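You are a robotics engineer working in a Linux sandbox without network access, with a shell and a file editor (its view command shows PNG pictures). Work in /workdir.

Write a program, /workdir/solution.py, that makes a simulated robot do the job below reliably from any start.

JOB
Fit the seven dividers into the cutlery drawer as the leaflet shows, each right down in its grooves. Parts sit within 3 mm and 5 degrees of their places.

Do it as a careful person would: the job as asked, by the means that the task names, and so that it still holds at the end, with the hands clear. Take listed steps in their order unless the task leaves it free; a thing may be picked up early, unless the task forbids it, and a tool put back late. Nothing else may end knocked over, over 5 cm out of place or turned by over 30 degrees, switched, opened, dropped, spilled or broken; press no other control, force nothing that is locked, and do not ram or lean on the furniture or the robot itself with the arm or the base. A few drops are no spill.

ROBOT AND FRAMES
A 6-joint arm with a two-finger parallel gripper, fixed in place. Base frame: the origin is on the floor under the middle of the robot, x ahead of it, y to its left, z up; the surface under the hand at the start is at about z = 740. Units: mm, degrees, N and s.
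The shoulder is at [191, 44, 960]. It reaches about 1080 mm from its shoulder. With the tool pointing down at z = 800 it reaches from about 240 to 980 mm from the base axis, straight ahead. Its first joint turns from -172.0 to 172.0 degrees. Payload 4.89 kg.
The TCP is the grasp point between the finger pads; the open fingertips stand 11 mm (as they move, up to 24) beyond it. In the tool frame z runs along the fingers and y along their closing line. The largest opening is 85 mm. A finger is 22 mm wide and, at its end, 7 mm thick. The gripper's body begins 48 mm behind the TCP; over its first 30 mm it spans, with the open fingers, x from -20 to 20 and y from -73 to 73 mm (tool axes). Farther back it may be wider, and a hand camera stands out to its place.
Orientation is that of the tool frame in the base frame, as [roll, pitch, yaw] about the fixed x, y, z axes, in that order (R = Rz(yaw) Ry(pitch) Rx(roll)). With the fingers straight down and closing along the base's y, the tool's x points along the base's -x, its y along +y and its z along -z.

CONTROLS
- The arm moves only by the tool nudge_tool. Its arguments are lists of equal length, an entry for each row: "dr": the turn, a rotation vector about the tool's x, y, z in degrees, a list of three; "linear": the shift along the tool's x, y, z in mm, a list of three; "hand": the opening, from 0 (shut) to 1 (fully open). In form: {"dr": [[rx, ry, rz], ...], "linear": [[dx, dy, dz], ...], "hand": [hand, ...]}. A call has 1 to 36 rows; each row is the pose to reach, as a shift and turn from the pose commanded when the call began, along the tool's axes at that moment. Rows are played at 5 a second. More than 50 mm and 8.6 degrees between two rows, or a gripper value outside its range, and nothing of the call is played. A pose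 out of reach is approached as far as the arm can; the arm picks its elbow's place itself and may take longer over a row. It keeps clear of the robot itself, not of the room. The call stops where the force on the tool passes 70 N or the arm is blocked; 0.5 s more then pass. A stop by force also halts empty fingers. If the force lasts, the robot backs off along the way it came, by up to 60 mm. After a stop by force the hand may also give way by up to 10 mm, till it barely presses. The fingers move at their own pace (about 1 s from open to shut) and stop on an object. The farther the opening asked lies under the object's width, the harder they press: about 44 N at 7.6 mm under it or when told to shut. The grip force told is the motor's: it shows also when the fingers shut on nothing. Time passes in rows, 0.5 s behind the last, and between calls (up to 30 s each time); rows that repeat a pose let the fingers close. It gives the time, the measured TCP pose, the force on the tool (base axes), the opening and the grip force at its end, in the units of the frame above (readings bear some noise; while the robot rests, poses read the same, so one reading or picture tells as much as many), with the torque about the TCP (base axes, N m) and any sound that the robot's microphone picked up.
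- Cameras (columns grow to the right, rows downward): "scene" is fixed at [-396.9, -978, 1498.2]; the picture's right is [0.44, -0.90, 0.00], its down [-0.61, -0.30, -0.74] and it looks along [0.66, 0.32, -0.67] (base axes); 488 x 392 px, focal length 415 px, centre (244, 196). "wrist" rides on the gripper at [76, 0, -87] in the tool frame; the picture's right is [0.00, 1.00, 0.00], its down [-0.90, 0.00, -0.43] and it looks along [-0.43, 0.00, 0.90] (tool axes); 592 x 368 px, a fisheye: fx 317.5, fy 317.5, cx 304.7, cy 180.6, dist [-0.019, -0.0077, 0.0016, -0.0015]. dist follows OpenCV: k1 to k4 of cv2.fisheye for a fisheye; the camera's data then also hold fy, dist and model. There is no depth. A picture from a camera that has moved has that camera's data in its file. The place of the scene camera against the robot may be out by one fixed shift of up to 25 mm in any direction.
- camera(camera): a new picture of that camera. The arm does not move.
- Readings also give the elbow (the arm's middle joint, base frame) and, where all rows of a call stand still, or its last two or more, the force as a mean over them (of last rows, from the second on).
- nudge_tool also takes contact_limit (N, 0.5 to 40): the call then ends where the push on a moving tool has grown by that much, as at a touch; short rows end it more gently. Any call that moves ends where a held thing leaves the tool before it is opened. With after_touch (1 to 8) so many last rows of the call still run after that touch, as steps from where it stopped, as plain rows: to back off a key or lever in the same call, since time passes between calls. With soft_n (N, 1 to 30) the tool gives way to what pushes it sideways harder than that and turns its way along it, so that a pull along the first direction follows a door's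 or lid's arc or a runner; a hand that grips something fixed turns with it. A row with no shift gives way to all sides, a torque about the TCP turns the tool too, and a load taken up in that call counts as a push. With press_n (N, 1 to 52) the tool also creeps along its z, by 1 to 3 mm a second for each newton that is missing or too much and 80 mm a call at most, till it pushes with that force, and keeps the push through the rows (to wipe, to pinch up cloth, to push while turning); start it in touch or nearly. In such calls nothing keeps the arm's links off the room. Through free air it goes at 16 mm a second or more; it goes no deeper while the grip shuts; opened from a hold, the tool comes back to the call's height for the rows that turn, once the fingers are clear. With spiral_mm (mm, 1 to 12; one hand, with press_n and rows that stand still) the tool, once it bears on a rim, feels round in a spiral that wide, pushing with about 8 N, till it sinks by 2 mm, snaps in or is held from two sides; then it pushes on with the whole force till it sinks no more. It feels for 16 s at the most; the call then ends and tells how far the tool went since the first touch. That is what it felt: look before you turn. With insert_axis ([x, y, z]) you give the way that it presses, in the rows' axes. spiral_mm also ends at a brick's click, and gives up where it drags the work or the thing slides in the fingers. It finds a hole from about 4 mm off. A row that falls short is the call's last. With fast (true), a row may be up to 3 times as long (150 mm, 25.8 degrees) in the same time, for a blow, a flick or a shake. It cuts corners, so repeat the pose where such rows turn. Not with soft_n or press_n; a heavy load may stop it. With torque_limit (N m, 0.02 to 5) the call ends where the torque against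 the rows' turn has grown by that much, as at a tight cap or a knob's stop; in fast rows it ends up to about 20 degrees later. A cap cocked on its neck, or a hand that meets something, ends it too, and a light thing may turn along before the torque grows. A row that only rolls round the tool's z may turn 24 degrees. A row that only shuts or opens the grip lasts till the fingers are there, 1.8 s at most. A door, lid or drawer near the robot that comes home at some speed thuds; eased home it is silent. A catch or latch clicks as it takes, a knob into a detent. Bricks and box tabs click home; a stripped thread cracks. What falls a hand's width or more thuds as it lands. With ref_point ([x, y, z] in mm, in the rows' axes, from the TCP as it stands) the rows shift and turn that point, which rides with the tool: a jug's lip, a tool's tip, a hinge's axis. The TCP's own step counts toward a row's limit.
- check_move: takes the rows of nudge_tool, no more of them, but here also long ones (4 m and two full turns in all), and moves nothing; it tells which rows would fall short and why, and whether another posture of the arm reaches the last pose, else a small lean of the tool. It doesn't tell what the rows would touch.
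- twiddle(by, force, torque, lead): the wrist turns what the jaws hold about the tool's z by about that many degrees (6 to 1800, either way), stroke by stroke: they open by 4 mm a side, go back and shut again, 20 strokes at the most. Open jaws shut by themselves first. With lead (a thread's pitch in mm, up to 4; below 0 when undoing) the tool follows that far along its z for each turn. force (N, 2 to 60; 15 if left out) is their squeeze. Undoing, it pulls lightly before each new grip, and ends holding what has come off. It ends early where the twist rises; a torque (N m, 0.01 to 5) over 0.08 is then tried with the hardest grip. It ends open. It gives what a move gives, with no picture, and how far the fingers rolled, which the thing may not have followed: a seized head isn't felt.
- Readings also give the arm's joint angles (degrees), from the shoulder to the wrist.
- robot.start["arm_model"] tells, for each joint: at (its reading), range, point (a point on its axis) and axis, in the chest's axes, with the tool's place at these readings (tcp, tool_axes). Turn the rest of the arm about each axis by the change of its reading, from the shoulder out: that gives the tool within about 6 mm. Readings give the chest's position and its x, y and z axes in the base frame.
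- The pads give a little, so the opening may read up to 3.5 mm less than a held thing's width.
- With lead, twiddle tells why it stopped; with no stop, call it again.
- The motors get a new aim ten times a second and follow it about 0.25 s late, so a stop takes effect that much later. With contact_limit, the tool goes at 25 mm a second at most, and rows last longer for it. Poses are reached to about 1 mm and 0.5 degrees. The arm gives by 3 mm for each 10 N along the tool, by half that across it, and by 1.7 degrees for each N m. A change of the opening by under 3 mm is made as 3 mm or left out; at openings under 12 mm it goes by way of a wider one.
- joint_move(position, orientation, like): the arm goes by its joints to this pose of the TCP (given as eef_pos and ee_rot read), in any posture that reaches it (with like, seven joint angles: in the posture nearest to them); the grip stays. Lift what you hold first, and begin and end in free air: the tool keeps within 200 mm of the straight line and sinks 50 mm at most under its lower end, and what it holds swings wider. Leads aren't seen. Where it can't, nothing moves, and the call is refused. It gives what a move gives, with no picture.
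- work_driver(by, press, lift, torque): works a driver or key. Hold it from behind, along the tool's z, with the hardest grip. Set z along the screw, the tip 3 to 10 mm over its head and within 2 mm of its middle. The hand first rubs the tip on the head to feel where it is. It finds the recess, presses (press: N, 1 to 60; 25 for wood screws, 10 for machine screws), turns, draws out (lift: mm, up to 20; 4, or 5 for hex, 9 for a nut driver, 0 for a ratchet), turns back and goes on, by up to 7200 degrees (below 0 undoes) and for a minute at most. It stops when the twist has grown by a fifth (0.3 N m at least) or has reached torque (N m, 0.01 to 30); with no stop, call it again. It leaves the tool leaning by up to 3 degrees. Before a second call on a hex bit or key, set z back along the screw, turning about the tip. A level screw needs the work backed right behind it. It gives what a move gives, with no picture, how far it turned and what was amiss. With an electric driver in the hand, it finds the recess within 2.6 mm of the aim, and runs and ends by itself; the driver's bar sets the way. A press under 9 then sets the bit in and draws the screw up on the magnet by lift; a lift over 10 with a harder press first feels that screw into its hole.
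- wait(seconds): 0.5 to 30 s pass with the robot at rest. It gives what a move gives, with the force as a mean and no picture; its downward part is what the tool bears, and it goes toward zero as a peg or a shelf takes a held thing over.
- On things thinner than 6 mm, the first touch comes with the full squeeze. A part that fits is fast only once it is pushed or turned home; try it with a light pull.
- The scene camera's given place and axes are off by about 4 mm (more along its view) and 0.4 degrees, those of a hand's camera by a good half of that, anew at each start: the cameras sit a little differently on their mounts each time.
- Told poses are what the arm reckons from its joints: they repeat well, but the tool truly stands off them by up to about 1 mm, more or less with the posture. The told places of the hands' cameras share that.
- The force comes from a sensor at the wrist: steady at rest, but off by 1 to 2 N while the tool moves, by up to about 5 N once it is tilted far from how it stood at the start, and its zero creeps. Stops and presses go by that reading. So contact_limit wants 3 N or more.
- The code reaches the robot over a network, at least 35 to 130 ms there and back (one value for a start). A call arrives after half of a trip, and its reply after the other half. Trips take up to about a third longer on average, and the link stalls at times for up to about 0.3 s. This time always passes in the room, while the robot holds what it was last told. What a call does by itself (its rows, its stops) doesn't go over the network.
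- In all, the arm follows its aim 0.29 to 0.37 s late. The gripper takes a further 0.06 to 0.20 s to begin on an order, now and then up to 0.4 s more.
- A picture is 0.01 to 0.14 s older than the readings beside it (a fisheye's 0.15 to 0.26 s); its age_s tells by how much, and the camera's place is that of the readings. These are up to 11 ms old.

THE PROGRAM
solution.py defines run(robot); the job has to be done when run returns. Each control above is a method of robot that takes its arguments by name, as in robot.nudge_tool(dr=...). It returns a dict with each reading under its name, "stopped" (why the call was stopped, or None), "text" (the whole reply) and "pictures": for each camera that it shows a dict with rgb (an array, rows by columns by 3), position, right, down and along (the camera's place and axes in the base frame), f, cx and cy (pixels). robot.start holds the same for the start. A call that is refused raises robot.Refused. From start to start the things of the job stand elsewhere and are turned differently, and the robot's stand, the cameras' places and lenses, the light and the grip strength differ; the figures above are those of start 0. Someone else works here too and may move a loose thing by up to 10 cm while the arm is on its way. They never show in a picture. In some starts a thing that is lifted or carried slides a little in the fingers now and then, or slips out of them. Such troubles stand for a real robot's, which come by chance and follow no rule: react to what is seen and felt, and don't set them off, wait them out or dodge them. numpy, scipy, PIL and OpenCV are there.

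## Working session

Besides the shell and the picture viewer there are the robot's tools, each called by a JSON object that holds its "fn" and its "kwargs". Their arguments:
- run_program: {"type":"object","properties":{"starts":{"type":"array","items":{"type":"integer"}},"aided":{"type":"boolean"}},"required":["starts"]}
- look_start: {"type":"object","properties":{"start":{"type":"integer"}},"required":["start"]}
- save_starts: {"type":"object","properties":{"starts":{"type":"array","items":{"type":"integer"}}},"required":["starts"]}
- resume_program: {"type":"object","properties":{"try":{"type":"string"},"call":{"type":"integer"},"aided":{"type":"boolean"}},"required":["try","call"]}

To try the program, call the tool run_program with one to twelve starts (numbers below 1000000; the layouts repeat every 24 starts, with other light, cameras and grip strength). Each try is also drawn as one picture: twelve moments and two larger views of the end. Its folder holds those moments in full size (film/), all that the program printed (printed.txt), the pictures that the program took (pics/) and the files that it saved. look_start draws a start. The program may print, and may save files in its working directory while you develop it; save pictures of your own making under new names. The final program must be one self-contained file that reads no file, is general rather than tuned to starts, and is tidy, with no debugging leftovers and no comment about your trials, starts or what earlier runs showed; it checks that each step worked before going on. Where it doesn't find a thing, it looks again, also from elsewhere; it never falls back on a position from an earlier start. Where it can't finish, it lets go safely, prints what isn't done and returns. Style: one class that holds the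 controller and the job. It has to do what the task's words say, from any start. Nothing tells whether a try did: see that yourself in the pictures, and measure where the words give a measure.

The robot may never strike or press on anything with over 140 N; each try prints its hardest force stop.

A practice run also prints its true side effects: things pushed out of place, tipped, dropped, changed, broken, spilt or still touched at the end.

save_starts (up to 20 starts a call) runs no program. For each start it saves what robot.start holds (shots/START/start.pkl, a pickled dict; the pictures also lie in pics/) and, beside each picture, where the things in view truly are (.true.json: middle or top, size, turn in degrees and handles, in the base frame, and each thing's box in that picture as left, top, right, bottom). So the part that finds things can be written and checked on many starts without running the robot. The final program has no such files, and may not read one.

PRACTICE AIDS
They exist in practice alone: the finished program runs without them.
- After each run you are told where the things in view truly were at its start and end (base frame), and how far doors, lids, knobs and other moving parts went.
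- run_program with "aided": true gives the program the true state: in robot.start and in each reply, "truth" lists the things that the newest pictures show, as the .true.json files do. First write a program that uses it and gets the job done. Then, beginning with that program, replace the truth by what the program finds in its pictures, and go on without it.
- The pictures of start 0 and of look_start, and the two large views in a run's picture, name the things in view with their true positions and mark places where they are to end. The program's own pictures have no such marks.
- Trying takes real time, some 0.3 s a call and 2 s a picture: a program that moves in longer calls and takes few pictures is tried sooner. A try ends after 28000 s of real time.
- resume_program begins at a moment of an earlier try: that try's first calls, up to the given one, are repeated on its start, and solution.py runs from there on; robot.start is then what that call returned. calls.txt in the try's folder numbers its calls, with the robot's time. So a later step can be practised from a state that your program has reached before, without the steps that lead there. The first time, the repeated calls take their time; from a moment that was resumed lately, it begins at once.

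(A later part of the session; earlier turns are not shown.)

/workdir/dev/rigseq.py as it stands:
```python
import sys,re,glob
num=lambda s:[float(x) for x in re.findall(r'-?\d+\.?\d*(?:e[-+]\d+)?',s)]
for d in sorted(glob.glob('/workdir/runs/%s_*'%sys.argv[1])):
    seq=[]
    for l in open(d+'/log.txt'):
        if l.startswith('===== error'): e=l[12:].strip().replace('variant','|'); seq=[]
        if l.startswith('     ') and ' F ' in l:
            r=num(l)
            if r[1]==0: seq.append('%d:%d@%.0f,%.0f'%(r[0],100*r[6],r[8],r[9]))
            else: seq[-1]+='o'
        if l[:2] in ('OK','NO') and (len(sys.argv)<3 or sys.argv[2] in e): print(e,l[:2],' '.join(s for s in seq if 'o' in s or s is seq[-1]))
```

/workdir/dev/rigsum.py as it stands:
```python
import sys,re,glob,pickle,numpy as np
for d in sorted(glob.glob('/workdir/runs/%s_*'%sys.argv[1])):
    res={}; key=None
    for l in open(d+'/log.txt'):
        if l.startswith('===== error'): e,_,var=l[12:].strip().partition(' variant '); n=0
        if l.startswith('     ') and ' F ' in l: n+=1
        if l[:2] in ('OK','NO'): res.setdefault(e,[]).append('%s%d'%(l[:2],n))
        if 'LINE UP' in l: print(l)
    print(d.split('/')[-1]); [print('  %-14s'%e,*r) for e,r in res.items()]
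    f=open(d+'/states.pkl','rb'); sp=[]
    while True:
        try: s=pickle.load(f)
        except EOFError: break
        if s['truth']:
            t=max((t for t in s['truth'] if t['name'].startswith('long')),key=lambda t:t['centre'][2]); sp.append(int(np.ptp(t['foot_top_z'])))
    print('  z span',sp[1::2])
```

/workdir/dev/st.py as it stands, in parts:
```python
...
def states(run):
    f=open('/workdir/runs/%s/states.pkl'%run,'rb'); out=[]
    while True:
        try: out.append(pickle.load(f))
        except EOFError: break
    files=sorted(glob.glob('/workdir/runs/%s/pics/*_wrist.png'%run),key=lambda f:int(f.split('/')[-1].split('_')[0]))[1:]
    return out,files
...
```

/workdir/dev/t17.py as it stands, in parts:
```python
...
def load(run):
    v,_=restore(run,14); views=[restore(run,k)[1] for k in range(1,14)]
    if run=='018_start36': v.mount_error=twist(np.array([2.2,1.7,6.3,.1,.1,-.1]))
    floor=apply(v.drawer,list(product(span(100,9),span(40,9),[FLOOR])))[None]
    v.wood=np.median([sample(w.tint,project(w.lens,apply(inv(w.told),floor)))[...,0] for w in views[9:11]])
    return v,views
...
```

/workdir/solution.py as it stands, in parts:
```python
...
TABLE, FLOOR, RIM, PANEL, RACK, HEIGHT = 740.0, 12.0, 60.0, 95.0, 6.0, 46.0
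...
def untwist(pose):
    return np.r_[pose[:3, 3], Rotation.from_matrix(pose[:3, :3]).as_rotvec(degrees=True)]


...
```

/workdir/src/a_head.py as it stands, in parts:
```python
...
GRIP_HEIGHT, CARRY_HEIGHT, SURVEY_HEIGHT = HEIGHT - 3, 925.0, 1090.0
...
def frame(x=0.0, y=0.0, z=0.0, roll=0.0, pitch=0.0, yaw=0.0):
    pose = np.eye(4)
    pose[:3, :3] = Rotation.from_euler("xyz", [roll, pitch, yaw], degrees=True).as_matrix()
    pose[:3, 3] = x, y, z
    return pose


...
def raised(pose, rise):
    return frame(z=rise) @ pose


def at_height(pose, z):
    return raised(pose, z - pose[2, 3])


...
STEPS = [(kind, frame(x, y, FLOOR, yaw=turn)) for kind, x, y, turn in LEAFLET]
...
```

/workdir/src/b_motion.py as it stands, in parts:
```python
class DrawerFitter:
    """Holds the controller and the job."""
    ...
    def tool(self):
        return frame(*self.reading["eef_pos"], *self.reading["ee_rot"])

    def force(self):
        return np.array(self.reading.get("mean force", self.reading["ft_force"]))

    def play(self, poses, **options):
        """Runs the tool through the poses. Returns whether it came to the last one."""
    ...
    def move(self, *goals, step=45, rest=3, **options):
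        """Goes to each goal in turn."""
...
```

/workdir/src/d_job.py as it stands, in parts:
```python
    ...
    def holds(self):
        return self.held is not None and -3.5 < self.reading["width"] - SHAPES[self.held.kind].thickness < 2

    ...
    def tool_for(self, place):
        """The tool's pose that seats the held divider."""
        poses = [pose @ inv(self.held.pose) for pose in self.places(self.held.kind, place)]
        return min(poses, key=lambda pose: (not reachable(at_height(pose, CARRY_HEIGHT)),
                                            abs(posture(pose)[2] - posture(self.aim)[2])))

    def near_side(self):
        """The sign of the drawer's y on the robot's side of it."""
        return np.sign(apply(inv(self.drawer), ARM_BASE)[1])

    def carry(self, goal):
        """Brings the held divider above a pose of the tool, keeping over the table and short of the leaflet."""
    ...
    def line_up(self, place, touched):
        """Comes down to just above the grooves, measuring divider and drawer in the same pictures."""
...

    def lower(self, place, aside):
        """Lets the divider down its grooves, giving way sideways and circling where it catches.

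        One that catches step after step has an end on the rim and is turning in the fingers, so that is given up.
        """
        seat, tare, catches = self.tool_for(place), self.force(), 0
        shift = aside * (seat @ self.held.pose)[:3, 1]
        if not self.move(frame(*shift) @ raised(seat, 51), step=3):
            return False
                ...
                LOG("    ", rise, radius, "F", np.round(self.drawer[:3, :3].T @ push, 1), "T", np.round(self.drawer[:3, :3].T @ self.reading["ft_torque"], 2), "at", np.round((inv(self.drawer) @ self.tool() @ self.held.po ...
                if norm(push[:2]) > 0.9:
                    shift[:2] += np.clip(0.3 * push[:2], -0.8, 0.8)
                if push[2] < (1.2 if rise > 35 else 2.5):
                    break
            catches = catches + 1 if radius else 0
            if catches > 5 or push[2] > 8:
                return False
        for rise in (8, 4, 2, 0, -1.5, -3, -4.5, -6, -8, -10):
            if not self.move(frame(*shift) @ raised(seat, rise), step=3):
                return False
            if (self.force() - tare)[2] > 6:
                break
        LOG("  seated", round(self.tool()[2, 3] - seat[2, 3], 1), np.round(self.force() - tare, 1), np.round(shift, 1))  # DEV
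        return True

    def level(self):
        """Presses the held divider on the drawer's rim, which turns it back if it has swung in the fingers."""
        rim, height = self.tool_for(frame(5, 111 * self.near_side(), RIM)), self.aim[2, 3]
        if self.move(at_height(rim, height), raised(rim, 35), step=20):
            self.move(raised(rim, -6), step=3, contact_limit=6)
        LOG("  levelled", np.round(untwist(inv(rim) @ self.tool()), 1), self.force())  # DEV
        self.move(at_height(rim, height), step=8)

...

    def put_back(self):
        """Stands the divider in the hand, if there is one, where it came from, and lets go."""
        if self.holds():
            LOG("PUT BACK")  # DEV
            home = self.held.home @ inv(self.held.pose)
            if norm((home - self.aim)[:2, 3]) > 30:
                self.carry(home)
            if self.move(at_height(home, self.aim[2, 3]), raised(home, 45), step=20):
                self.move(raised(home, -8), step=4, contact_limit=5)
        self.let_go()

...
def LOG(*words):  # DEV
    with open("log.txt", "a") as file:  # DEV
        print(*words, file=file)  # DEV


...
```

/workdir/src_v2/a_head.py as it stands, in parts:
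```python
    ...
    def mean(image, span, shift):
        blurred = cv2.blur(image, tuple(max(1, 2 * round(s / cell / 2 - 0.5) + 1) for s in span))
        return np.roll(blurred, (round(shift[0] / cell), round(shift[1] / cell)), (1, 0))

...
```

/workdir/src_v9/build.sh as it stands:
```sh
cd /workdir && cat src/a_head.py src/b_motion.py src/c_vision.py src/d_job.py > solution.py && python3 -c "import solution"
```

```bash
cd /workdir && python3 - <<'E'
import re
p='src/d_job.py'; s=open(p).read()
a=s.index('    def lower(self, place, aside):'); b=s.index('        for rise in (8, 4, 2, 0, -1.5')
new='''    def lower(self, place, offset):
        """Lets the divider down its grooves, giving way and circling where it catches, and so corrects the offset.

        An end that lands on the rim shows in the torque, and the hand edges away from it.
        One that catches step after step is turning in the fingers, so that is given up.
        """
        seat, catches, tares = self.tool_for(place), 0, []
        axes = (seat @ self.held.pose)[:3, :2]
        for rise in (54, 52.5, 51):
            if not self.move(frame(*axes @ offset) @ raised(seat, rise), step=3, rest=4):
                return False
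            tares.append([self.force(), self.reading["ft_torque"]])
        tare = np.mean(tares, 0)
        # The arm stops in steps of a millimetre; this takes the nearest one.
        offset += np.round(((self.aim - self.tool()) @ self.held.pose)[:2, 3]) @ axes[:2]
        for rise in (49, 47, 45, 43, 41, 38, 35, 32, 26, 23, 20, 14):
            for radius in (0, 1.0, 1.8, 2.6):
                pose = frame(*axes @ offset) @ raised(seat, rise)
                circle = [frame(radius * np.cos(a), radius * np.sin(a)) @ pose for a in np.arange(9) * np.pi / 4]
                if not (self.play(circle + [pose] * 4) if radius else self.move(pose, step=3, rest=4)):
                    return False
                push, torque = [self.force(), self.reading["ft_torque"]] - tare
                LOG("    ", rise, radius, "F", np.round(self.drawer[:3, :3].T @ push, 1), "T", np.round(self.drawer[:3, :3].T @ torque, 2), "at", np.round((inv(self.drawer) @ self.tool() @ self.held.pose)[:3, 3] - place[:3, 3], 1))  # DEV
                tipping = np.sign(torque @ axes[:, 1]) * (abs(torque @ axes[:, 1]) > 0.14)
                caught = tipping or push[2] > (1.2 if rise > 35 else 2.5)
                # After a circle the sideways push is mostly friction, which tells nothing of the grooves.
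                if (not radius or self.variant[0]) and (caught or norm(push[:2]) > 0.9):
                    offset += np.clip(self.variant[1] * push @ axes, -0.8, 0.8) + [self.variant[2] * tipping * (not radius), 0]
                if not caught or push[2] > 12:
                    break
            catches = catches + 1 if radius else 0
            if catches > 4 or push[2] > 8:
                return False
        shift, tare = axes @ offset, tare[0]
'''
s=s[:a]+new+s[b:]
open('src/d_job_rig.py','w').write(s)
E
cat src/build.sh
cat > dev/rig.py <<'E'


def run(robot):  # DEV
    import pickle
    RUN, PIC = min(CASES, key=lambda c: abs(robot.start["clock"] - c[2]))[:2]
    f = open("/workdir/runs/%s/states.pkl" % RUN, "rb")
    for _ in range(PIC):
        state = pickle.load(f)
    v = DrawerFitter.__new__(DrawerFitter)
    v.__dict__.update(state)
    v.robot, v.reading, v.views = robot, dict(state["reading"], **robot.start), []
    kind, place = STEPS[len(v.seated)]
    above = at_height(v.aim, CARRY_HEIGHT)
    v.move(above)
    touched = False
    for (dx, dy, dyaw), v.variant in product(ERRORS, VARIANTS):
        offset = np.zeros(2)
        for again in range(2):
            if not v.line_up(place, touched):
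                LOG("LINE UP FAILED")
                return
            LOG("===== error", dx, dy, dyaw, "variant", v.variant, again)
            true = v.drawer
            v.drawer = true @ place @ frame(dx, dy, yaw=dyaw) @ inv(place)
            ok = v.lower(place, offset)
            LOG("OK" if ok else "NO", "again" * again)
            v.drawer, touched = true, True
            if not v.holds():
                return
            v.move(at_height(v.aim, above[2, 3]), above, step=8)
            if ok:
                break
            v.level()
            v.move(above)
            offset = np.clip(offset, [-2.5, 0], [2.5, 0])


CASES = [("041_start5", 18, 88.5), ("035_start169", 18, 95.6)]
ERRORS = [(0, 0, 0), (2, 0, 0), (-2, 0, 0), (0, 1.5, 0), (0, -1.5, 0), (0, 0, 0.35), (0, 0, -0.35), (1.5, 1, 0.25), (-1.5, -1, 0.25), (3, 0, 0), (-3, 0, 0), (0, 0, 0)]
VARIANTS = [(True, 0.3, 0.5), (False, 0.4, 0.7)]
E
cat src/a_head.py src/b_motion.py src/c_vision.py src/d_job_rig.py dev/rig.py > solution.py; python3 -c "import ast;ast.parse(open('solution.py').read())"; sed -n 1,3p src/c_vision.py
```

```text
cd /workdir && cat src/a_head.py src/b_motion.py src/c_vision.py src/d_job.py > solution.py && python3 -c "import solution"
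    # Seeing

    def look(self):
```

{"fn": "resume_program", "kwargs": {"try": "035_start169", "call": 44, "aided": true}}

```text
start 169: the program ran to its end; ended at 1053 s after 466 calls; force stops 0; side effects: none; picture: runs/043_start169/film.png
truly, at the start (base frame, mm): cutlery drawer middle [254.0, -661.0, 787.0], turned -131.0 degrees; long divider middle [72.0, -890.0, 769.0], turned -45.0 degrees; long divider middle [38.0, -924.0, 769.0], turned -45.0 degrees; cross divider middle [-58.0, -984.0, 769.0], turned -167.0 degrees; short divider middle [542.0, -385.0, 769.0], turned -153.0 degrees; short divider middle [593.0, -483.0, 769.0], turned -153.0 degrees; short divider middle [494.0, -410.0, 769.0], turned -153.0 degrees; short divider middle [545.0, -508.0, 769.0], turned -153.0 degrees; divider rack middle [55.0, -907.0, 749.0], turned -135.0 degrees
truly, at the end (base frame, mm): cutlery drawer middle [254.0, -662.0, 787.0], turned -131.0 degrees; long divider middle [265.0, -705.0, 775.0], turned -131.0 degrees; long divider middle [38.0, -924.0, 769.0], turned -45.0 degrees; short divider middle [542.0, -385.0, 769.0], turned -153.0 degrees; short divider middle [593.0, -483.0, 769.0], turned -153.0 degrees; short divider middle [494.0, -410.0, 769.0], turned -153.0 degrees; short divider middle [545.0, -508.0, 769.0], turned -153.0 degrees; leaflet middle [470.0, -909.0, 873.0], turned -144.0 degrees; divider rack middle [55.0, -907.0, 749.0], turned -135.0 degrees; divider rack middle [544.0, -447.0, 749.0], turned -153.0 degrees; divider rack middle [-58.0, -984.0, 749.0], turned -167.0 degrees
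```

```bash
cd /workdir && python3 dev/rigsum.py 043; tail -12 runs/043_start169/log.txt | cut -c1-200;  python3 dev/rigseq.py 043
```

```text
LINE UP FAILED

043_start169
  0 0 0          OK15 OK15
  2 0 0          OK15 OK14
  -2 0 0         OK19 OK16
  0 1.5 0        NO27 NO14 OK17
  0 -1.5 0       OK13 OK12
  0 0 0.35       OK16 OK14
  0 0 -0.35      OK14 OK13
  1.5 1 0.25     OK14
  z span [48, 47, 47, 47, 47, 46, 48, 47, 47, 46, 48, 47, 48, 47, 48, 47]
     35 0 F [-0.4 -0.5 -0.1] T [-0.02 -0.06 -0.  ] at [-1.4 -1.1 34.8]
     32 0 F [-0.2 -0.9  0.1] T [ 0.05 -0.06 -0.03] at [-1.1 -1.  31.5]
     26 0 F [-0.  -0.7  0.4] T [ 0.02 -0.01 -0.  ] at [-1.4 -1.4 25.5]
     23 0 F [-0.5 -0.9  0.4] T [ 0.04 -0.07 -0.02] at [-1.4 -1.1 23.2]
     20 0 F [-0.1 -0.1  0.4] T [-0.04 -0.03 -0.02] at [-1.5 -1.3 19.7]
     14 0 F [-0.2 -0.1 -0. ] T [ 0.   -0.01  0.01] at [-1.5 -1.5 13.7]
  seated -0.9 [-0.   1.6  9.4] [ 0.1  2.1 -0. ]
OK 
STOP stopped in row 6: the held thing left the tool; the commanded pose is now the measured one rce: [-0.8, 0.2, 0.4] | ft_torque: [-0.02, -0.11, -0.02] | width: 0.0 | grasp_force: 19.3 | joint angles
  off [-0.  0. -0. -0. -0. -0.]
  pic 51
LINE UP FAILED
0 0 0 | (True, 0.3, 0.5) 0 OK 45:-12@0,0o 43:18@-0,-0o 41:26@0,-1o 14:-2@1,-1
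0 0 0 | (False, 0.4, 0.7) 0 OK 45:-16@0,-0oo 41:22@-0,-0o 14:0@1,-1
2 0 0 | (True, 0.3, 0.5) 0 OK 45:-9@-0,0o 43:16@-1,-1oo 14:1@-0,-1
2 0 0 | (False, 0.4, 0.7) 0 OK 45:18@0,-0o 43:-11@0,-0o 14:3@-1,-1
-2 0 0 | (True, 0.3, 0.5) 0 OK 45:14@-1,1o 43:17@0,1oo 38:18@0,1o 35:21@0,0o 32:22@1,-0o 26:-15@3,-1o 14:-8@3,-1
-2 0 0 | (False, 0.4, 0.7) 0 OK 45:23@-0,-0oo 43:17@1,-0o 38:20@2,-0o 14:-1@3,-0
0 1.5 0 | (True, 0.3, 0.5) 0 NO 45:-13@-0,-0ooo 43:1@-1,-1ooo 41:15@-1,-1oo 38:13@-1,-1o 26:22@-2,-2oo 23:20@-2,-1o 20:19@-1,-2ooo 14:4@0,-2
0 1.5 0 | (True, 0.3, 0.5) 1 NO 47:-15@-0,0o 45:3@-1,1o 43:25@-2,0oo 41:28@-2,1oo 38:23@-2,0oo
0 1.5 0 | (False, 0.4, 0.7) 0 OK 45:4@1,-0oo 43:13@-2,-0o 41:19@-1,-1o 38:19@0,-2o 14:-3@1,-2
0 -1.5 0 | (True, 0.3, 0.5) 0 OK 45:20@-0,0o 14:9@1,0
0 -1.5 0 | (False, 0.4, 0.7) 0 OK 14:2@0,0
0 0 0.35 | (True, 0.3, 0.5) 0 OK 45:-8@-0,0ooo 43:-11@-1,0o 14:-2@0,-1
0 0 0.35 | (False, 0.4, 0.7) 0 OK 45:-10@-0,0o 43:22@-1,-0o 14:-5@0,-1
0 0 -0.35 | (True, 0.3, 0.5) 0 OK 45:20@0,-0o 43:20@0,-0o 14:2@1,-1
0 0 -0.35 | (False, 0.4, 0.7) 0 OK 43:24@-0,-1o 14:-3@0,-1
1.5 1 0.25 | (True, 0.3, 0.5) 0 OK 45:1@0,-0o 41:-16@-0,-1o 14:-1@-2,-2
```

```bash
cd /workdir && for d in runs/02[015]_* runs/03[35]_*; do awk -v d=$d '/^=====/{k=$2} /^     .* F /{n++} /INSERT FAILED/{printf "%s %s steps %d\n", d, k, n; n=0} /^  seated/{n=0}' $d/log.txt; done
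```

```text
runs/020_start120 short steps 20
runs/020_start120 short steps 0
runs/020_start120 short steps 35
runs/021_start132 short steps 0
runs/021_start132 short steps 0
runs/021_start133 long steps 30
runs/025_start139 long steps 28
runs/025_start139 long steps 27
runs/025_start139 long steps 22
runs/025_start145 short steps 9
runs/025_start147 long steps 7
runs/033_start155 long steps 15
runs/033_start155 long steps 19
runs/033_start155 long steps 20
runs/035_start169 long steps 20
runs/035_start169 long steps 20
runs/035_start169 long steps 18
```

```bash
cd /workdir && rm src/d_job_rig.py && python3 - <<'E'
p='src/d_job.py'; s=open(p).read()
a=s.index('    def lower(self, place, aside):'); b=s.index('    def put_back(self):')
new='''    def lower(self, place, offset):
        """Lets the divider down its grooves, circling where it catches and correcting the offset by what it feels.

        An end that lands on the rim shows in the torque, and the hand edges away from it.
        One that catches step after step is turning in the fingers, so that is given up.
        """
        seat, catches, tares = self.tool_for(place), 0, []
        axes = (seat @ self.held.pose)[:3, :2]
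        for rise in (54, 52.5, 51):
            if not self.move(frame(*axes @ offset) @ raised(seat, rise), step=3, rest=4):
                return False
            tares.append(self.load())
        tare = np.mean(tares, 0)
        # The arm stops in steps of a millimetre; this takes the nearest one.
        offset += np.round(((self.aim - self.tool()) @ self.held.pose)[:2, 3]) @ axes[:2]
        for rise in (49, 47, 45, 43, 41, 38, 35, 32, 26, 23, 20, 14):
            for radius in (0, 1.0, 1.8, 2.6):
                pose = frame(*axes @ offset) @ raised(seat, rise)
                circle = [frame(radius * np.cos(a), radius * np.sin(a)) @ pose for a in np.arange(9) * np.pi / 4]
                if not (self.play(circle + [pose] * 4) if radius else self.move(pose, step=3, rest=4)):
                    return False
                push, torque = self.load() - tare
                LOG("    ", rise, radius, "F", np.round(self.drawer[:3, :3].T @ push, 1), "T", np.round(self.drawer[:3, :3].T @ torque, 2), "at", np.round((inv(self.drawer) @ self.tool() @ self.held.pose)[:3, 3] - place[:3, 3], 1))  # DEV
                tipping = np.sign(torque @ axes[:, 1]) * (abs(torque @ axes[:, 1]) > 0.14)
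                caught = tipping or push[2] > (1.2 if rise > 35 else 2.5)
                # After a circle the sideways push is mostly friction, which tells nothing of the grooves.
                if not radius and (caught or norm(push[:2]) > 0.9):
                    offset += np.clip(0.4 * push @ axes, -0.8, 0.8) + [0.7 * tipping, 0]
                if not caught or push[2] > 12:
                    break
            catches = catches + 1 if radius else 0
            if catches > 4 or push[2] > 8:
                return False
        for rise in (8, 4, 2, 0, -1.5, -3, -4.5, -6, -8, -10):
            if not self.move(frame(*axes @ offset) @ raised(seat, rise), step=3):
                return False
            if (self.load() - tare)[0, 2] > 6:
                break
        LOG("  seated", round(self.tool()[2, 3] - seat[2, 3], 1), np.round((self.load() - tare)[0], 1), np.round(offset, 1))  # DEV
        return True

    def level(self):
        """Presses the held divider on the drawer's rim, which turns it back if it has swung in the fingers."""
        above, rim = self.aim, self.tool_for(frame(5, 111 * self.near_side(), RIM))
        if self.move(at_height(rim, above[2, 3]), raised(rim, 35), step=20):
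            self.move(raised(rim, -6), step=3, contact_limit=6)
        LOG("  levelled", np.round(untwist(inv(rim) @ self.tool()), 1), self.force())  # DEV
        self.move(at_height(rim, above[2, 3]), above, step=8)

    def insert(self, place):
        """Seats the held divider. Where it catches, it is lifted clear to begin anew from where it had edged to."""
        if not self.carry(self.tool_for(place)):
            return False
        above, offset = self.aim, np.zeros(2)
        for retry, aside in enumerate((0, 0, 1.5, -3)):
            offset = np.clip(offset, -2.5, 2.5) + [0, aside]
            lined_up = self.line_up(place, touched=retry > 0)
            if lined_up and self.lower(place, offset):
                return True
            LOG("INSERT FAILED")  # DEV
            if not self.holds():
                break
            self.move(at_height(self.aim, above[2, 3]), above, step=8)
            if lined_up and self.holds() and self.held.kind == "long":
                self.level()
        return False

'''
s=s[:a]+new+s[b:]
open(p,'w').write(s)
p='src/b_motion.py'; s=open(p).read()
s=s.replace('''    def force(self):
        return np.array(self.reading.get("mean force", self.reading["ft_force"]))
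''','''    def load(self):
        """The force and the torque on the tool."""
        return np.array([self.reading.get("mean force", self.reading["ft_force"]), self.reading["ft_torque"]])
''')
open(p,'w').write(s)
E
grep -n "self.force()" src/*.py | grep -v "# DEV"; sed -i 's/self\.force()/self.load()[0]/g' src/d_job.py src/c_vision.py
python3 - <<'E'
p='/workdir/dev/rig.py'; s=open(p).read()
s=s.replace('(dx, dy, dyaw), v.variant in product(ERRORS, VARIANTS)','dx, dy, dyaw in ERRORS').replace('v.variant, again','again').replace("            v.move(above)\n            offset = np.clip(offset, [-2.5, 0], [2.5, 0])","            offset = np.clip(offset, -2.5, 2.5)")
s=s[:s.index('ERRORS =')]+'ERRORS = [(0, 0, 0), (1.5, 0, 0), (0, 1.5, 0), (-4, 0, 0), (0, -1.5, 0), (3, 0, 0), (0, 0, -0.35), (1, 1, 0.25), (-5.5, 0, 0), (0, 3, 0), (0, -3, 0), (1, -1, -0.25)]\n'
open(p,'w').write(s)
E
sh src/build.sh && cat dev/rig.py >> solution.py; tail -22 solution.py
```

```text
        offset = np.zeros(2)
        for again in range(2):
            if not v.line_up(place, touched):
                LOG("LINE UP FAILED")
                return
            LOG("===== error", dx, dy, dyaw, "variant", again)
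            true = v.drawer
            v.drawer = true @ place @ frame(dx, dy, yaw=dyaw) @ inv(place)
            ok = v.lower(place, offset)
            LOG("OK" if ok else "NO", "again" * again)
            v.drawer, touched = true, True
            if not v.holds():
                return
            v.move(at_height(v.aim, above[2, 3]), above, step=8)
            if ok:
                break
            v.level()
            offset = np.clip(offset, -2.5, 2.5)


CASES = [("041_start5", 18, 88.5), ("035_start169", 18, 95.6)]
ERRORS = [(0, 0, 0), (1.5, 0, 0), (0, 1.5, 0), (-4, 0, 0), (0, -1.5, 0), (3, 0, 0), (0, 0, -0.35), (1, 1, 0.25), (-5.5, 0, 0), (0, 3, 0), (0, -3, 0), (1, -1, -0.25)]
```

{"fn": "resume_program", "kwargs": {"try": "041_start5", "call": 41, "aided": true}}

```text
start 5: the program ran to its end; ended at 1299 s after 524 calls; force stops 0; side effects: cd long0 is still touched; picture: runs/044_start5/film.png
truly, at the start (base frame, mm): cutlery drawer middle [403.0, -572.0, 787.0], turned -130.0 degrees; long divider middle [222.0, -803.0, 769.0], turned -47.0 degrees; long divider middle [187.0, -835.0, 769.0], turned -47.0 degrees; cross divider middle [102.0, -889.0, 769.0], turned -137.0 degrees; short divider middle [702.0, -334.0, 769.0], turned -146.0 degrees; short divider middle [763.0, -426.0, 769.0], turned -146.0 degrees; short divider middle [657.0, -364.0, 769.0], turned -146.0 degrees; short divider middle [718.0, -456.0, 769.0], turned -146.0 degrees
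truly, at the end (base frame, mm): cutlery drawer middle [404.0, -571.0, 787.0], turned -130.0 degrees; long divider middle [413.0, -618.0, 887.0], turned -130.0 degrees; long divider middle [186.0, -836.0, 769.0], turned -48.0 degrees; cross divider middle [102.0, -889.0, 769.0], turned -137.0 degrees; short divider middle [702.0, -334.0, 769.0], turned -146.0 degrees; short divider middle [763.0, -426.0, 769.0], turned -146.0 degrees; short divider middle [657.0, -364.0, 769.0], turned -146.0 degrees; short divider middle [718.0, -456.0, 769.0], turned -146.0 degrees; leaflet middle [599.0, -830.0, 873.0], turned -132.0 degrees; divider rack middle [204.0, -819.0, 749.0], turned -138.0 degrees; divider rack middle [710.0, -395.0, 749.0], turned -146.0 degrees; divider rack middle [102.0, -889.0, 749.0], turned -137.0 degrees
```

```bash
cd /workdir && python3 dev/rigsum.py 044; python3 dev/rigseq.py 044; grep -c . runs/044_start5/log.txt; grep -n "levelled" -A4 runs/044_start5/log.txt | grep -E "levelled|held" | cut -c1-120
```

```text
044_start5
  0 0 0          OK15
  1.5 0 0        NO15 OK13
  0 1.5 0        NO15 NO17
  -4 0 0         OK13
  0 -1.5 0       OK14
  3 0 0          NO11 NO13
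  0 0 -0.35      NO15 OK13
  1 1 0.25       NO21 NO24
  -5.5 0 0       OK18
  0 3 0          NO16 NO15
  0 -3 0         NO13 NO14
  1 -1 -0.25     OK16
  z span [46, 46, 47, 46, 49, 49, 47, 46, 47, 47, 50, 47, 53, 48, 54, 47, 47, 47, 47]
0 0 0 | 0 OK 45:-27@0,0o 26:15@-2,0o 20:-16@-2,-0o 14:-2@-2,0
1.5 0 0 | 0 NO 45:-19@1,-0o 43:-32@-1,-0o 41:-1@-2,0oo 38:-10@-2,0oo 35:-14@-1,0oo
1.5 0 0 | 1 OK 45:-16@-2,0o 14:-9@-3,0
0 1.5 0 | 0 NO 45:7@0,0oo 43:-3@0,-0oo 41:-27@1,0o 38:-10@-0,1oo 35:-22@0,0o
0 1.5 0 | 1 NO 47:-31@0,0o 45:9@-1,0oo 43:-13@0,0ooo 41:-11@-0,-0ooo 38:-8@-0,0oo
-4 0 0 | 0 OK 43:15@0,-0o 14:2@1,-0
0 -1.5 0 | 0 OK 45:-17@-0,0o 43:-10@-2,1o 14:-6@-2,1
3 0 0 | 0 NO 47:-25@1,0o 45:-20@-0,0o 43:-22@-2,1o 41:-27@-3,0o 38:-21@-3,0o
3 0 0 | 1 NO 43:-14@-2,0o 41:-18@-2,0o 38:-13@-3,1o 35:-14@-3,0o 32:-20@-5,0o
0 0 -0.35 | 0 NO 45:0@-0,-0oo 43:-12@-0,0oo 41:-1@-0,0o 38:-8@-0,0o 35:-22@0,-0oo
0 0 -0.35 | 1 OK 43:-22@-1,-0o 14:7@-3,-0
1 1 0.25 | 0 NO 43:-14@1,-0o 41:-28@1,-1o 38:-20@0,-1o 35:-28@-0,-1o 23:-15@-2,-1ooo 20:23@-3,-1ooo
1 1 0.25 | 1 NO 47:25@-2,-2oo 45:-18@-0,-1oo 41:-9@-2,-1o 38:-11@-2,-1o 26:-19@-2,-1o 23:-12@-3,-1ooo 20:1@-3,-1ooo
-5.5 0 0 | 0 OK 47:20@-0,-0oo 45:18@0,0oo 43:8@2,-0oo 14:-8@3,-0
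0 3 0 | 0 NO 47:-11@1,0o 45:-23@1,1oo 43:-26@-0,1oo 41:-17@-0,0ooo 38:-24@-0,1oo
0 3 0 | 1 NO 47:-7@-1,1oo 45:-18@0,1ooo 43:-14@-1,0o 41:-28@-1,1oo 38:-22@-1,0o
0 -3 0 | 0 NO 47:-13@1,-0o 45:-24@2,0o 43:-10@0,0oo 41:-10@-0,0oo 38:-17@-0,1o
0 -3 0 | 1 NO 45:22@-1,1ooo 43:-11@0,2ooo 41:8@-0,2ooo
1 -1 -0.25 | 0 OK 47:-15@0,0o 45:-16@-1,-0o 43:-16@-2,0o 14:-15@-4,1o
588
61:  levelled [-0.2 -0.1  0.5 -0.   0.3  0.1] [ 0.3 -0.5  1. ]
65-  held 0.73 0.8 [-0.11  0.    0.28 -0.   -0.18 -0.  ] 10.1
120:  levelled [-0.2  0.   0.4  0.   0.4 -0.1] [-0.8  0.   0.8]
124-  held 0.78 0.85 [-0.04 -0.04  0.17 -0.   -0.63 -0.  ] 10.1
153:  levelled [-0.4  0.3  0.5  0.2  0.2 -0. ] [-0.1  0.3  1.1]
157-  held 0.83 0.8 [ 0.03  0.    0.33 -0.   -0.2  -0.  ] 10.1
237:  levelled [-0.2  0.5  0.4  0.   0.5 -0.1] [0.4 0.  0.3]
241-  held 0.8 0.93 [-0.06 -0.07  0.07 -0.   -0.52 -0.  ] 10.1
266:  levelled [-0.2  0.2  0.6  0.2  0.3 -0. ] [0.  0.  0.3]
270-  held 0.8 0.57 [ 0.   -0.01  0.3  -0.   -0.06 -0.  ] 10.1
297:  levelled [-0.3  0.2  0.3  0.   0.3 -0. ] [ 0.9 -0.6  0.4]
301-  held 0.81 0.4 [-0.13 -0.   -0.05 -0.    0.39 -0.  ] 10.1
362:  levelled [-0.2  0.7  1.1 -0.   0.3  0.2] [-0.1  0.8  0.3]
366-  held 0.78 0.4 [-0.09  0.02  0.46 -0.    0.89 -0.  ] 10.1
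402:  levelled [-0.8  0.1  0.4  0.   0.4  0. ] [ 0.8 -0.3  1.1]
406-  held 0.72 0.71 [ 0.06 -0.02  0.61 -0.    0.08 -0.  ] 10.1
467:  levelled [-0.2  0.2 -0.1  0.   0.2  0.1] [ 0.6 -0.2  0.5]
471-  held 0.79 0.6 [ 0.   -0.01  0.01 -0.   -0.19 -0.  ] 10.1
498:  levelled [-0.   0.5 -8.6  0.2  0.5 -0. ] [ 0.2 -0.4 -0.3]
502-  held 0.75 0.85 [-0.15  0.01 -8.74 -0.   -0.81  0.  ] 10.1
527:  levelled [ 0.5 -0.1 -6.7 -0.1 -0.1 -0.1] [-0.1 -0.6  0.6]
531-  held 0.76 0.85 [-0.56 -0.02 -6.99 -0.   -0.07  0.  ] 10.1
557:  levelled [-0.3  0.   0.8  0.2 -0.3 -0. ] [0.7 0.  0.9]
561-  held 0.78 0.88 [ 0.04 -0.    0.99 -0.    0.08  0.  ] 10.1
```

```bash
cd /workdir && sh src/build.sh && python3 - <<'E'
s=open('solution.py').read()
s=s.replace("for radius in (0, 1.0, 1.8, 2.6):","for radius in (0, *(1.0, 1.8, 2.6)[min(catches, self.variant[0]):]):")
s=s.replace("offset += np.clip(0.4 * push @ axes, -0.8, 0.8) + [0.7 * tipping, 0]","offset += np.clip(push @ axes * [0.4, self.variant[1]], -0.8, 0.8) + [self.variant[2] * tipping, 0]")
r=open('dev/rig.py').read()
r=r.replace('dx, dy, dyaw in ERRORS','(dx, dy, dyaw), v.variant in product(ERRORS, VARIANTS)').replace('"variant", again','"variant", v.variant').replace('range(2)','range(1)')
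r=r[:r.index('ERRORS =')]+'ERRORS = [(1.5, 0, 0), (0, 1.5, 0), (0, 0, -0.35), (1, 1, 0.25), (0, -1.5, 0), (-4.5, 1, 0), (-4.5, -2, 0), (0, 0.7, 0)]\nVARIANTS = [(1, 0.4, 0.7), (2, 0.7, 0.7), (1, 0.7, 1.0)]\n'
open('solution.py','w').write(s+r)
E
python3 -c "import solution"
```

```text
(no output)
```

{"fn": "resume_program", "kwargs": {"try": "041_start5", "call": 41, "aided": true}}

```text
start 5: the program ran to its end; ended at 1541 s after 632 calls; force stops 0; side effects: cd long0 is still touched; picture: runs/045_start5/film.png
truly, at the start (base frame, mm): cutlery drawer middle [403.0, -572.0, 787.0], turned -130.0 degrees; long divider middle [222.0, -803.0, 769.0], turned -47.0 degrees; long divider middle [187.0, -835.0, 769.0], turned -47.0 degrees; cross divider middle [102.0, -889.0, 769.0], turned -137.0 degrees; short divider middle [702.0, -334.0, 769.0], turned -146.0 degrees; short divider middle [763.0, -426.0, 769.0], turned -146.0 degrees; short divider middle [657.0, -364.0, 769.0], turned -146.0 degrees; short divider middle [718.0, -456.0, 769.0], turned -146.0 degrees
truly, at the end (base frame, mm): cutlery drawer middle [405.0, -571.0, 787.0], turned -130.0 degrees; long divider middle [412.0, -618.0, 898.0], turned -130.0 degrees; long divider middle [186.0, -836.0, 769.0], turned -48.0 degrees; cross divider middle [102.0, -889.0, 769.0], turned -137.0 degrees; short divider middle [702.0, -334.0, 769.0], turned -146.0 degrees; short divider middle [763.0, -426.0, 769.0], turned -146.0 degrees; short divider middle [657.0, -364.0, 769.0], turned -146.0 degrees; short divider middle [718.0, -456.0, 769.0], turned -146.0 degrees; leaflet middle [599.0, -830.0, 873.0], turned -132.0 degrees; divider rack middle [204.0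, -819.0, 749.0], turned -138.0 degrees; divider rack middle [710.0, -395.0, 749.0], turned -146.0 degrees; divider rack middle [102.0, -889.0, 749.0], turned -137.0 degrees
```

```bash
cd /workdir; python3 dev/rigsum.py 045; python3 dev/rigseq.py 045
```

```text
045_start5
  1.5 0 0        NO11 NO11 OK14
  0 1.5 0        NO15 NO18 NO12
  0 0 -0.35      NO15 NO12 OK13
  1 1 0.25       NO13 NO12 NO17
  0 -1.5 0       NO19 OK13 OK15
  -4.5 1 0       OK17 OK14 OK13
  -4.5 -2 0      NO13 NO14 NO13
  0 0.7 0        NO15 NO13 OK16
  z span [47, 49, 47, 48, 49, 49, 49, 48, 47, 46, 47, 48, 53, 47, 46, 46, 47, 49, 51, 46, 47, 50, 46, 48]
1.5 0 0 | (1, 0.4, 0.7) NO 47:-15@0,-0o 45:-15@-1,-0o 43:-13@-1,-1o 41:3@-1,-1o 38:-19@-1,-0o
1.5 0 0 | (2, 0.7, 0.7) NO 47:-34@1,1o 45:-22@-0,1o 43:-22@-1,1o 41:-2@-2,0o 38:-15@-1,0o
1.5 0 0 | (1, 0.7, 1.0) OK 45:-21@0,0o 43:-18@-2,-0o 14:0@-4,-0
0 1.5 0 | (1, 0.4, 0.7) NO 45:-11@1,0ooo 43:-8@0,0o 41:-11@0,0o 38:-7@-0,0oo 35:-21@1,0o
0 1.5 0 | (2, 0.7, 0.7) NO 47:17@0,0o 43:-16@2,1o 38:-13@0,1oo 35:-14@0,0o 32:-15@1,-0o 26:-12@1,-0o 23:1@2,-0o
0 1.5 0 | (1, 0.7, 1.0) NO 45:-19@-0,0o 43:-18@-1,-0o 41:6@-0,0o 38:-10@-0,1o 35:-23@-0,1o
0 0 -0.35 | (1, 0.4, 0.7) NO 45:-32@1,0oo 43:-5@-0,0oo 41:-23@0,1o 38:-11@-0,1oo 35:-28@0,1o
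0 0 -0.35 | (2, 0.7, 0.7) NO 45:-18@1,0o 43:-9@0,0o 41:-9@-0,0o 38:-23@0,-1o 35:-11@-0,-0o
0 0 -0.35 | (1, 0.7, 1.0) OK 45:-23@-0,0o 14:-3@-2,-1
1 1 0.25 | (1, 0.4, 0.7) NO 45:-37@0,-0oo 43:-11@-1,0o 41:-12@-1,0o 38:-11@-1,-0o 35:-30@-1,-1o
1 1 0.25 | (2, 0.7, 0.7) NO 45:-21@1,-0o 43:-27@-0,-0o 41:4@-1,-0o 38:-19@-1,0o 35:-15@-1,0o
1 1 0.25 | (1, 0.7, 1.0) NO 47:-24@-0,0oo 43:-25@-1,0oo 41:-7@-2,0o 38:-5@-2,-0oo 35:-23@-1,-0o 32:-10@-1,-0o
0 -1.5 0 | (1, 0.4, 0.7) NO 47:25@-0,0o 45:-20@1,0o 41:-4@0,-0oo 38:-10@0,-0oo 35:-27@0,-0o 32:-20@0,-1o 26:-21@1,-1oo
0 -1.5 0 | (2, 0.7, 0.7) OK 45:-8@-1,0o 14:-1@-2,1
0 -1.5 0 | (1, 0.7, 1.0) OK 45:-17@0,-0oo 41:-18@-1,-0o 14:-3@-2,1
-4.5 1 0 | (1, 0.4, 0.7) OK 45:15@0,0ooo 43:-22@1,-0o 41:6@0,-1o 14:-7@1,-1
-4.5 1 0 | (2, 0.7, 0.7) OK 45:24@0,-0oo 14:-7@1,-1
-4.5 1 0 | (1, 0.7, 1.0) OK 47:25@-0,-1o 14:-2@1,-2
-4.5 -2 0 | (1, 0.4, 0.7) NO 47:23@-0,-0o 45:13@0,-0o 43:1@-0,-0oo 41:17@-0,-0oo 38:13@0,0o
-4.5 -2 0 | (2, 0.7, 0.7) NO 45:0@-0,0ooo 43:14@-0,0o 41:25@-1,1o 38:12@0,1o 35:23@1,1o
-4.5 -2 0 | (1, 0.7, 1.0) NO 45:9@0,0oo 43:24@-0,-1o 41:9@-0,-2o 38:21@-0,-2o 35:13@0,-2o
0 0.7 0 | (1, 0.4, 0.7) NO 47:-8@-0,0ooo 45:-1@0,0o 43:-12@2,-0o 41:-24@1,0oo 38:-28@0,-0oo
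0 0.7 0 | (2, 0.7, 0.7) NO 45:-23@-0,-0o 43:-26@-1,-0oo 41:2@-0,1o 38:-3@-1,2o 35:-23@-1,1o
0 0.7 0 | (1, 0.7, 1.0) OK 45:-24@-0,0oo 43:-15@-2,0o 41:-20@-2,-0o 14:-8@-3,-0
```

```bash
cd /workdir && awk '/===== error/{p=0} /===== error 1.5 0 0 variant \(1, 0.4|===== error 0 0.7 0 variant \(1, 0.4|===== error 0 1.5 0 variant \(1, 0.7|===== error 0 0 -0.35 variant \(2/{p=1} p' runs/045_start5/log.txt | grep -E "^     |=====" | cut -c1-100
```

```text
===== error 1.5 0 0 variant (1, 0.4, 0.7)
     49 0 F [ 0.1 -0.4 -0.2] T [0.08 0.   0.  ] at [-0.1 -0.3 48.7]
     47 0 F [ 0.3 -0.5  0.7] T [ 0.1  -0.15  0.02] at [ 0.3 -0.4 47.4]
     47 1.0 F [-0.1  0.1  0.1] T [0.04 0.04 0.02] at [-0.9 -0.3 46.6]
     45 0 F [-3.  -0.2  1.4] T [ 0.05 -0.15 -0.02] at [-1.2 -0.  45.6]
     45 1.8 F [ 1.3  0.3 -0.8] T [ 0.09 -0.13 -0.16] at [-1.5 -0.5 44.6]
     43 0 F [-0.1 -0.6  1.6] T [ 0.08 -0.13 -0.07] at [-1.4 -0.6 44. ]
     43 1.8 F [ 2.   0.8 -0.4] T [ 0.04  0.02 -0.14] at [-1.4 -0.5 43. ]
     41 0 F [2.8 0.8 3.3] T [ 0.01  0.03 -0.12] at [-1.4 -0.6 42.8]
     41 1.8 F [ 0.5 -0.1 -0.7] T [ 0.06  0.02 -0.01] at [-1.3 -0.3 40.7]
     38 0 F [-0.2 -0.6  0.8] T [ 0.06 -0.19 -0.05] at [-0.7 -0.3 38.6]
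     38 1.8 F [ 1.9  0.7 -1.8] T [ 0.01 -0.05 -0.13] at [-1.6 -0.3 37.9]
===== error 0 1.5 0 variant (1, 0.7, 1.0)
     49 0 F [-0.1  0.5 -0.2] T [-0.05  0.01  0.01] at [-0.2  0.  48.7]
     47 0 F [0.  0.3 0.1] T [-0.03  0.05  0.  ] at [-0.3  0.1 47. ]
     45 0 F [-0.1  0.5  1.1] T [-0.1  -0.19  0.01] at [-0.4  0.  45. ]
     45 1.0 F [-0.3 -0.   0.5] T [ 0.01 -0.11  0.04] at [-1.2  0.1 44.7]
     43 0 F [ 0.1 -0.1  1.1] T [ 0.   -0.18  0.07] at [-0.9 -0.1 43.8]
     43 1.8 F [4.6 0.4 0.5] T [-0.03  0.03 -0.07] at [-0.4  0.6 43.4]
     41 0 F [5.3 0.1 3.1] T [-0.04  0.06 -0.06] at [-0.3  0.5 43. ]
     41 1.8 F [ 3.6  2.3 -0. ] T [-0.06 -0.07 -0.27] at [-0.4  0.5 40.9]
     38 0 F [1.7 0.5 5.9] T [-0.1  -0.1  -0.23] at [-0.3  0.7 40.7]
     38 1.8 F [ 1.8  1.1 -0.1] T [-0.09 -0.03 -0.1 ] at [-0.3  1.  38. ]
     35 0 F [0.  0.4 1.5] T [-0.11 -0.23 -0.08] at [-0.2  0.8 35.8]
     35 1.8 F [ 3.7  1.5 -0.1] T [ 0.01 -0.09 -0.23] at [-0.5  1.3 35.5]
===== error 0 0 -0.35 variant (2, 0.7, 0.7)
     49 0 F [-0.   0.4 -0.4] T [-0.05 -0.04  0.  ] at [ 0.3  0.  48.2]
     47 0 F [-0.2  0.2 -0.2] T [-0.05 -0.06 -0.02] at [ 0.6  0.1 46.6]
     45 0 F [-1.4  0.1  1.5] T [-0.   -0.18 -0.01] at [ 0.6  0.1 44.5]
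     45 1.0 F [2.5 0.4 0.9] T [ 0.08 -0.09 -0.09] at [ 0.2  0.5 44.5]
     43 0 F [1.9 0.3 4.5] T [ 0.08 -0.09 -0.08] at [ 0.3  0.4 44.3]
     43 1.8 F [ 1.1  0.1 -0.1] T [ 0.05 -0.02 -0.07] at [-0.1  0.2 42.3]
     41 0 F [-0.3 -0.4  3.1] T [ 0.06 -0.09 -0.07] at [-0.   0.2 42. ]
     41 2.6 F [ 0.2 -0.1 -0.3] T [ 0.03 -0.03 -0.01] at [-0.2 -0.8 40.3]
     38 0 F [-0.5 -0.7  1.5] T [ 0.11 -0.23 -0.05] at [ 0.1 -0.6 37.5]
     38 2.6 F [3.1 0.9 0.1] T [ 0.04 -0.08 -0.22] at [-0.1 -0.4 37.1]
     35 0 F [ 2.9 -0.3  3.4] T [ 0.05 -0.11 -0.12] at [-0.1 -0.5 36.4]
     35 2.6 F [1.5 0.7 0.4] T [-0.01 -0.09 -0.12] at [ 0.2 -0.7 34.2]
===== error 0 0.7 0 variant (1, 0.4, 0.7)
     49 0 F [ 0.2 -0.3  1.1] T [ 0.06  0.02 -0.  ] at [-0.1  0.3 48.9]
     47 0 F [-0.9 -0.2  2.8] T [ 0.01 -0.08 -0.02] at [-0.2  0.3 46.9]
     47 1.0 F [-3.  -0.7  1.7] T [-0.03 -0.   -0.13] at [-1.2  0.5 46.1]
     47 1.8 F [-1.8 -0.3  1.6] T [-0.03  0.14 -0.07] at [-1.2  0.6 46.4]
     47 2.6 F [ 1.9 -0.2  0.2] T [ 0.13 -0.07 -0.16] at [ 0.4  0.8 46.7]
     45 0 F [ 2.8 -0.2  3.6] T [ 0.11 -0.01 -0.12] at [ 0.5  0.3 46.2]
     45 1.8 F [0.6 0.1 0.7] T [-0.06  0.1  -0.01] at [ 1.4 -0.1 44.7]
     43 0 F [0.2 0.3 1.9] T [-0.08 -0.12 -0.02] at [ 1.6 -0.  42.9]
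     43 1.8 F [-0.2 -0.9  0.6] T [ 0.14 -0.08 -0.01] at [ 1.   0.2 42.6]
     41 0 F [-0.5 -0.9  1.5] T [ 0.12 -0.24 -0.03] at [ 1.2  0.4 41.5]
     41 1.8 F [1.7 0.4 1.3] T [ 0.07 -0.03 -0.1 ] at [-0.1 -0.  40.7]
     41 2.6 F [ 0.1 -0.5  0.3] T [ 0.09 -0.01 -0.01] at [-0.1 -0.6 40.3]
     38 0 F [-0.  -0.4  1.4] T [ 0.01 -0.28 -0.04] at [ 0.2 -0.4 38.5]
     38 1.8 F [2.3 0.  1.3] T [ 0.14  0.06 -0.13] at [-0.1  0.1 37.6]
     38 2.6 F [3.2 0.3 1.1] T [ 0.14  0.06 -0.22] at [-0.3  0.2 38. ]
```

```bash
cd /workdir && sh src/build.sh && python3 - <<'E'
s=open('solution.py').read()
s=s.replace("for radius in (0, 1.0, 1.8, 2.6):","for radius in (0, *self.variant[0]):")
s=s.replace("circle = [frame(radius * np.cos(a), radius * np.sin(a)) @ pose for a in np.arange(9) * np.pi / 4]",
 "circle = [frame(*axes[:, 1] * radius * y) @ pose for y in self.variant[1]]")
s=s.replace("offset += np.clip(0.4 * push @ axes, -0.8, 0.8) + [0.7 * tipping, 0]","offset += np.clip(push @ axes * self.variant[2], -0.8, 0.8) + [1.0 * tipping, 0]")
r=open('dev/rig.py').read()
r=r.replace('dx, dy, dyaw in ERRORS','(dx, dy, dyaw), v.variant in product(ERRORS, VARIANTS)').replace('"variant", again','"variant", VARIANTS.index(v.variant)').replace('range(2)','range(1)')
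r=r[:r.index('ERRORS =')]+'''ERRORS = [(1.5, 0, 0), (0, 1.5, 0), (0, 0, -0.35), (1, 1, 0.25), (0, -1.5, 0), (-4.5, 1, 0), (-4.5, -2, 0), (0, 0.7, 0)]
SINE = (0, 0.7, 1, 0.7, 0, -0.7, -1, -0.7, 0)
DECAY = (0.5, 1, 1, 0.3, -0.3, -1, -1, -0.3, 0.5, 0.5, 0, -0.3, 0)
VARIANTS = [((1.2, 2.2, 3.2), SINE, (0.3, 0.5)), ((2.2, 3.2), SINE, (0.15, 0.5)), ((3.0, 3.5), DECAY, (0.15, 0.5))]
'''
open('solution.py','w').write(s+r)
E
python3 -c "import solution"
```

```text
(no output)
```

{"fn": "resume_program", "kwargs": {"try": "041_start5", "call": 41, "aided": true}}

```text
start 5: the program ran to its end; ended at 1592 s after 693 calls; force stops 0; side effects: cd long0 is still touched; picture: runs/046_start5/film.png
truly, at the start (base frame, mm): cutlery drawer middle [403.0, -572.0, 787.0], turned -130.0 degrees; long divider middle [222.0, -803.0, 769.0], turned -47.0 degrees; long divider middle [187.0, -835.0, 769.0], turned -47.0 degrees; cross divider middle [102.0, -889.0, 769.0], turned -137.0 degrees; short divider middle [702.0, -334.0, 769.0], turned -146.0 degrees; short divider middle [763.0, -426.0, 769.0], turned -146.0 degrees; short divider middle [657.0, -364.0, 769.0], turned -146.0 degrees; short divider middle [718.0, -456.0, 769.0], turned -146.0 degrees
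truly, at the end (base frame, mm): cutlery drawer middle [403.0, -573.0, 787.0], turned -130.0 degrees; long divider middle [414.0, -618.0, 895.0], turned -130.0 degrees; long divider middle [186.0, -836.0, 769.0], turned -48.0 degrees; cross divider middle [102.0, -889.0, 769.0], turned -137.0 degrees; short divider middle [702.0, -334.0, 769.0], turned -146.0 degrees; short divider middle [763.0, -426.0, 769.0], turned -146.0 degrees; short divider middle [657.0, -364.0, 769.0], turned -146.0 degrees; short divider middle [718.0, -456.0, 769.0], turned -146.0 degrees; leaflet middle [599.0, -830.0, 873.0], turned -132.0 degrees; divider rack middle [204.0, -819.0, 749.0], turned -138.0 degrees; divider rack middle [710.0, -395.0, 749.0], turned -146.0 degrees; divider rack middle [102.0, -889.0, 749.0], turned -137.0 degrees
```

```bash
cd /workdir; python3 dev/rigsum.py 046; python3 dev/rigseq.py 046
```

```text
046_start5
  1.5 0 0        OK15 OK16 NO11
  0 1.5 0        OK15 OK15 OK18
  0 0 -0.35      OK13 OK14 NO20
  1 1 0.25       OK15 OK16 OK21
  0 -1.5 0       NO13 NO14 OK13
  -4.5 1 0       NO15 OK17 OK15
  -4.5 -2 0      OK14 NO19 NO18
  0 0.7 0        OK17 OK14 OK16
  z span [47, 47, 47, 52, 47, 48, 46, 47, 49, 46, 46, 48, 50, 49, 46, 46, 46, 48, 47, 47, 47, 47, 46, 48]
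1.5 0 0 | 0 OK 47:-24@-0,0o 45:-17@-2,0o 43:-24@-2,0o 14:1@-4,-0
1.5 0 0 | 1 OK 45:-16@0,0o 43:-23@-1,-0o 41:-25@-2,0o 38:-14@-3,-1o 14:5@-4,0
1.5 0 0 | 2 NO 47:-7@0,-0o 45:-14@1,-1o 43:-25@-0,-1o 41:-2@-2,-2o 38:-2@-2,-2o
0 1.5 0 | 0 OK 45:-25@-0,-1o 43:-14@-2,-1o 41:-26@-2,-2o 14:-3@-3,-2
0 1.5 0 | 1 OK 45:-1@0,0o 43:-21@-0,-1o 41:-28@-1,-1o 14:8@-2,-2
0 1.5 0 | 2 OK 45:-10@0,-0oo 43:-27@0,-0o 41:-25@-2,-0o 35:-17@-3,-1oo 14:2@-3,-1
0 0 -0.35 | 0 OK 45:-31@0,0o 14:-3@-2,-0
0 0 -0.35 | 1 OK 45:-27@-0,0o 43:-24@-1,0o 14:9@-3,0
0 0 -0.35 | 2 NO 45:-6@0,-0o 43:-1@0,-0o 41:-5@-0,-0o 38:-15@0,-0o 32:-18@-1,-1o 23:-5@-2,-0oo 20:11@-2,-1oo
1 1 0.25 | 0 OK 45:-19@0,-0o 41:-13@-2,-1o 38:-22@-2,-1o 14:11@-4,-1
1 1 0.25 | 1 OK 45:-13@-0,-0o 43:-17@-0,-0o 41:-18@-1,-0o 38:-16@-2,-0o 14:3@-4,-1
1 1 0.25 | 2 OK 45:-19@0,0o 43:-20@-1,0oo 38:-14@-2,-1o 35:-20@-3,-2o 32:-22@-3,-1o 20:16@-4,-2o 14:9@-4,-2oo
0 -1.5 0 | 0 NO 45:-2@-0,0ooo 43:6@-0,-1ooo 41:-3@-0,-1oo
0 -1.5 0 | 1 NO 47:15@-0,-0o 45:-21@0,-0oo 43:-9@-0,-0oo 41:-13@-0,-1o 38:-31@0,-1oo
0 -1.5 0 | 2 OK 45:-15@-0,0o 14:-11@-2,0
-4.5 1 0 | 0 NO 45:-5@0,0oo 43:23@-0,-1oo 41:2@0,-0oo 38:24@1,-1o 35:19@2,-2o
-4.5 1 0 | 1 OK 45:8@0,0oo 43:33@-0,-0o 41:14@1,-1oo 14:9@2,-2
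-4.5 1 0 | 2 OK 45:22@0,0o 43:17@1,-1oo 14:-9@2,-1
-4.5 -2 0 | 0 OK 45:21@0,1oo 14:0@2,1
-4.5 -2 0 | 1 NO 45:-2@-0,0oo 41:14@-0,-0oo 38:19@-0,-1o 35:21@0,-1o 32:27@0,-1oo 26:34@0,-1oo
-4.5 -2 0 | 2 NO 43:21@-1,-1o 41:6@0,-1o 38:8@0,-1o 23:27@-0,-2o 20:22@-0,-1oo 14:12@-0,-1
0 0.7 0 | 0 OK 47:-15@0,0o 45:-10@-1,-0o 35:-15@-1,-1ooo 14:-9@-3,-1
0 0.7 0 | 1 OK 45:-24@-1,-0o 23:-19@-2,-1o 14:-3@-3,-0
0 0.7 0 | 2 OK 45:3@-0,1o 41:-22@-1,0o 38:-22@-2,0o 35:-21@-3,-0o 14:4@-3,-0
```

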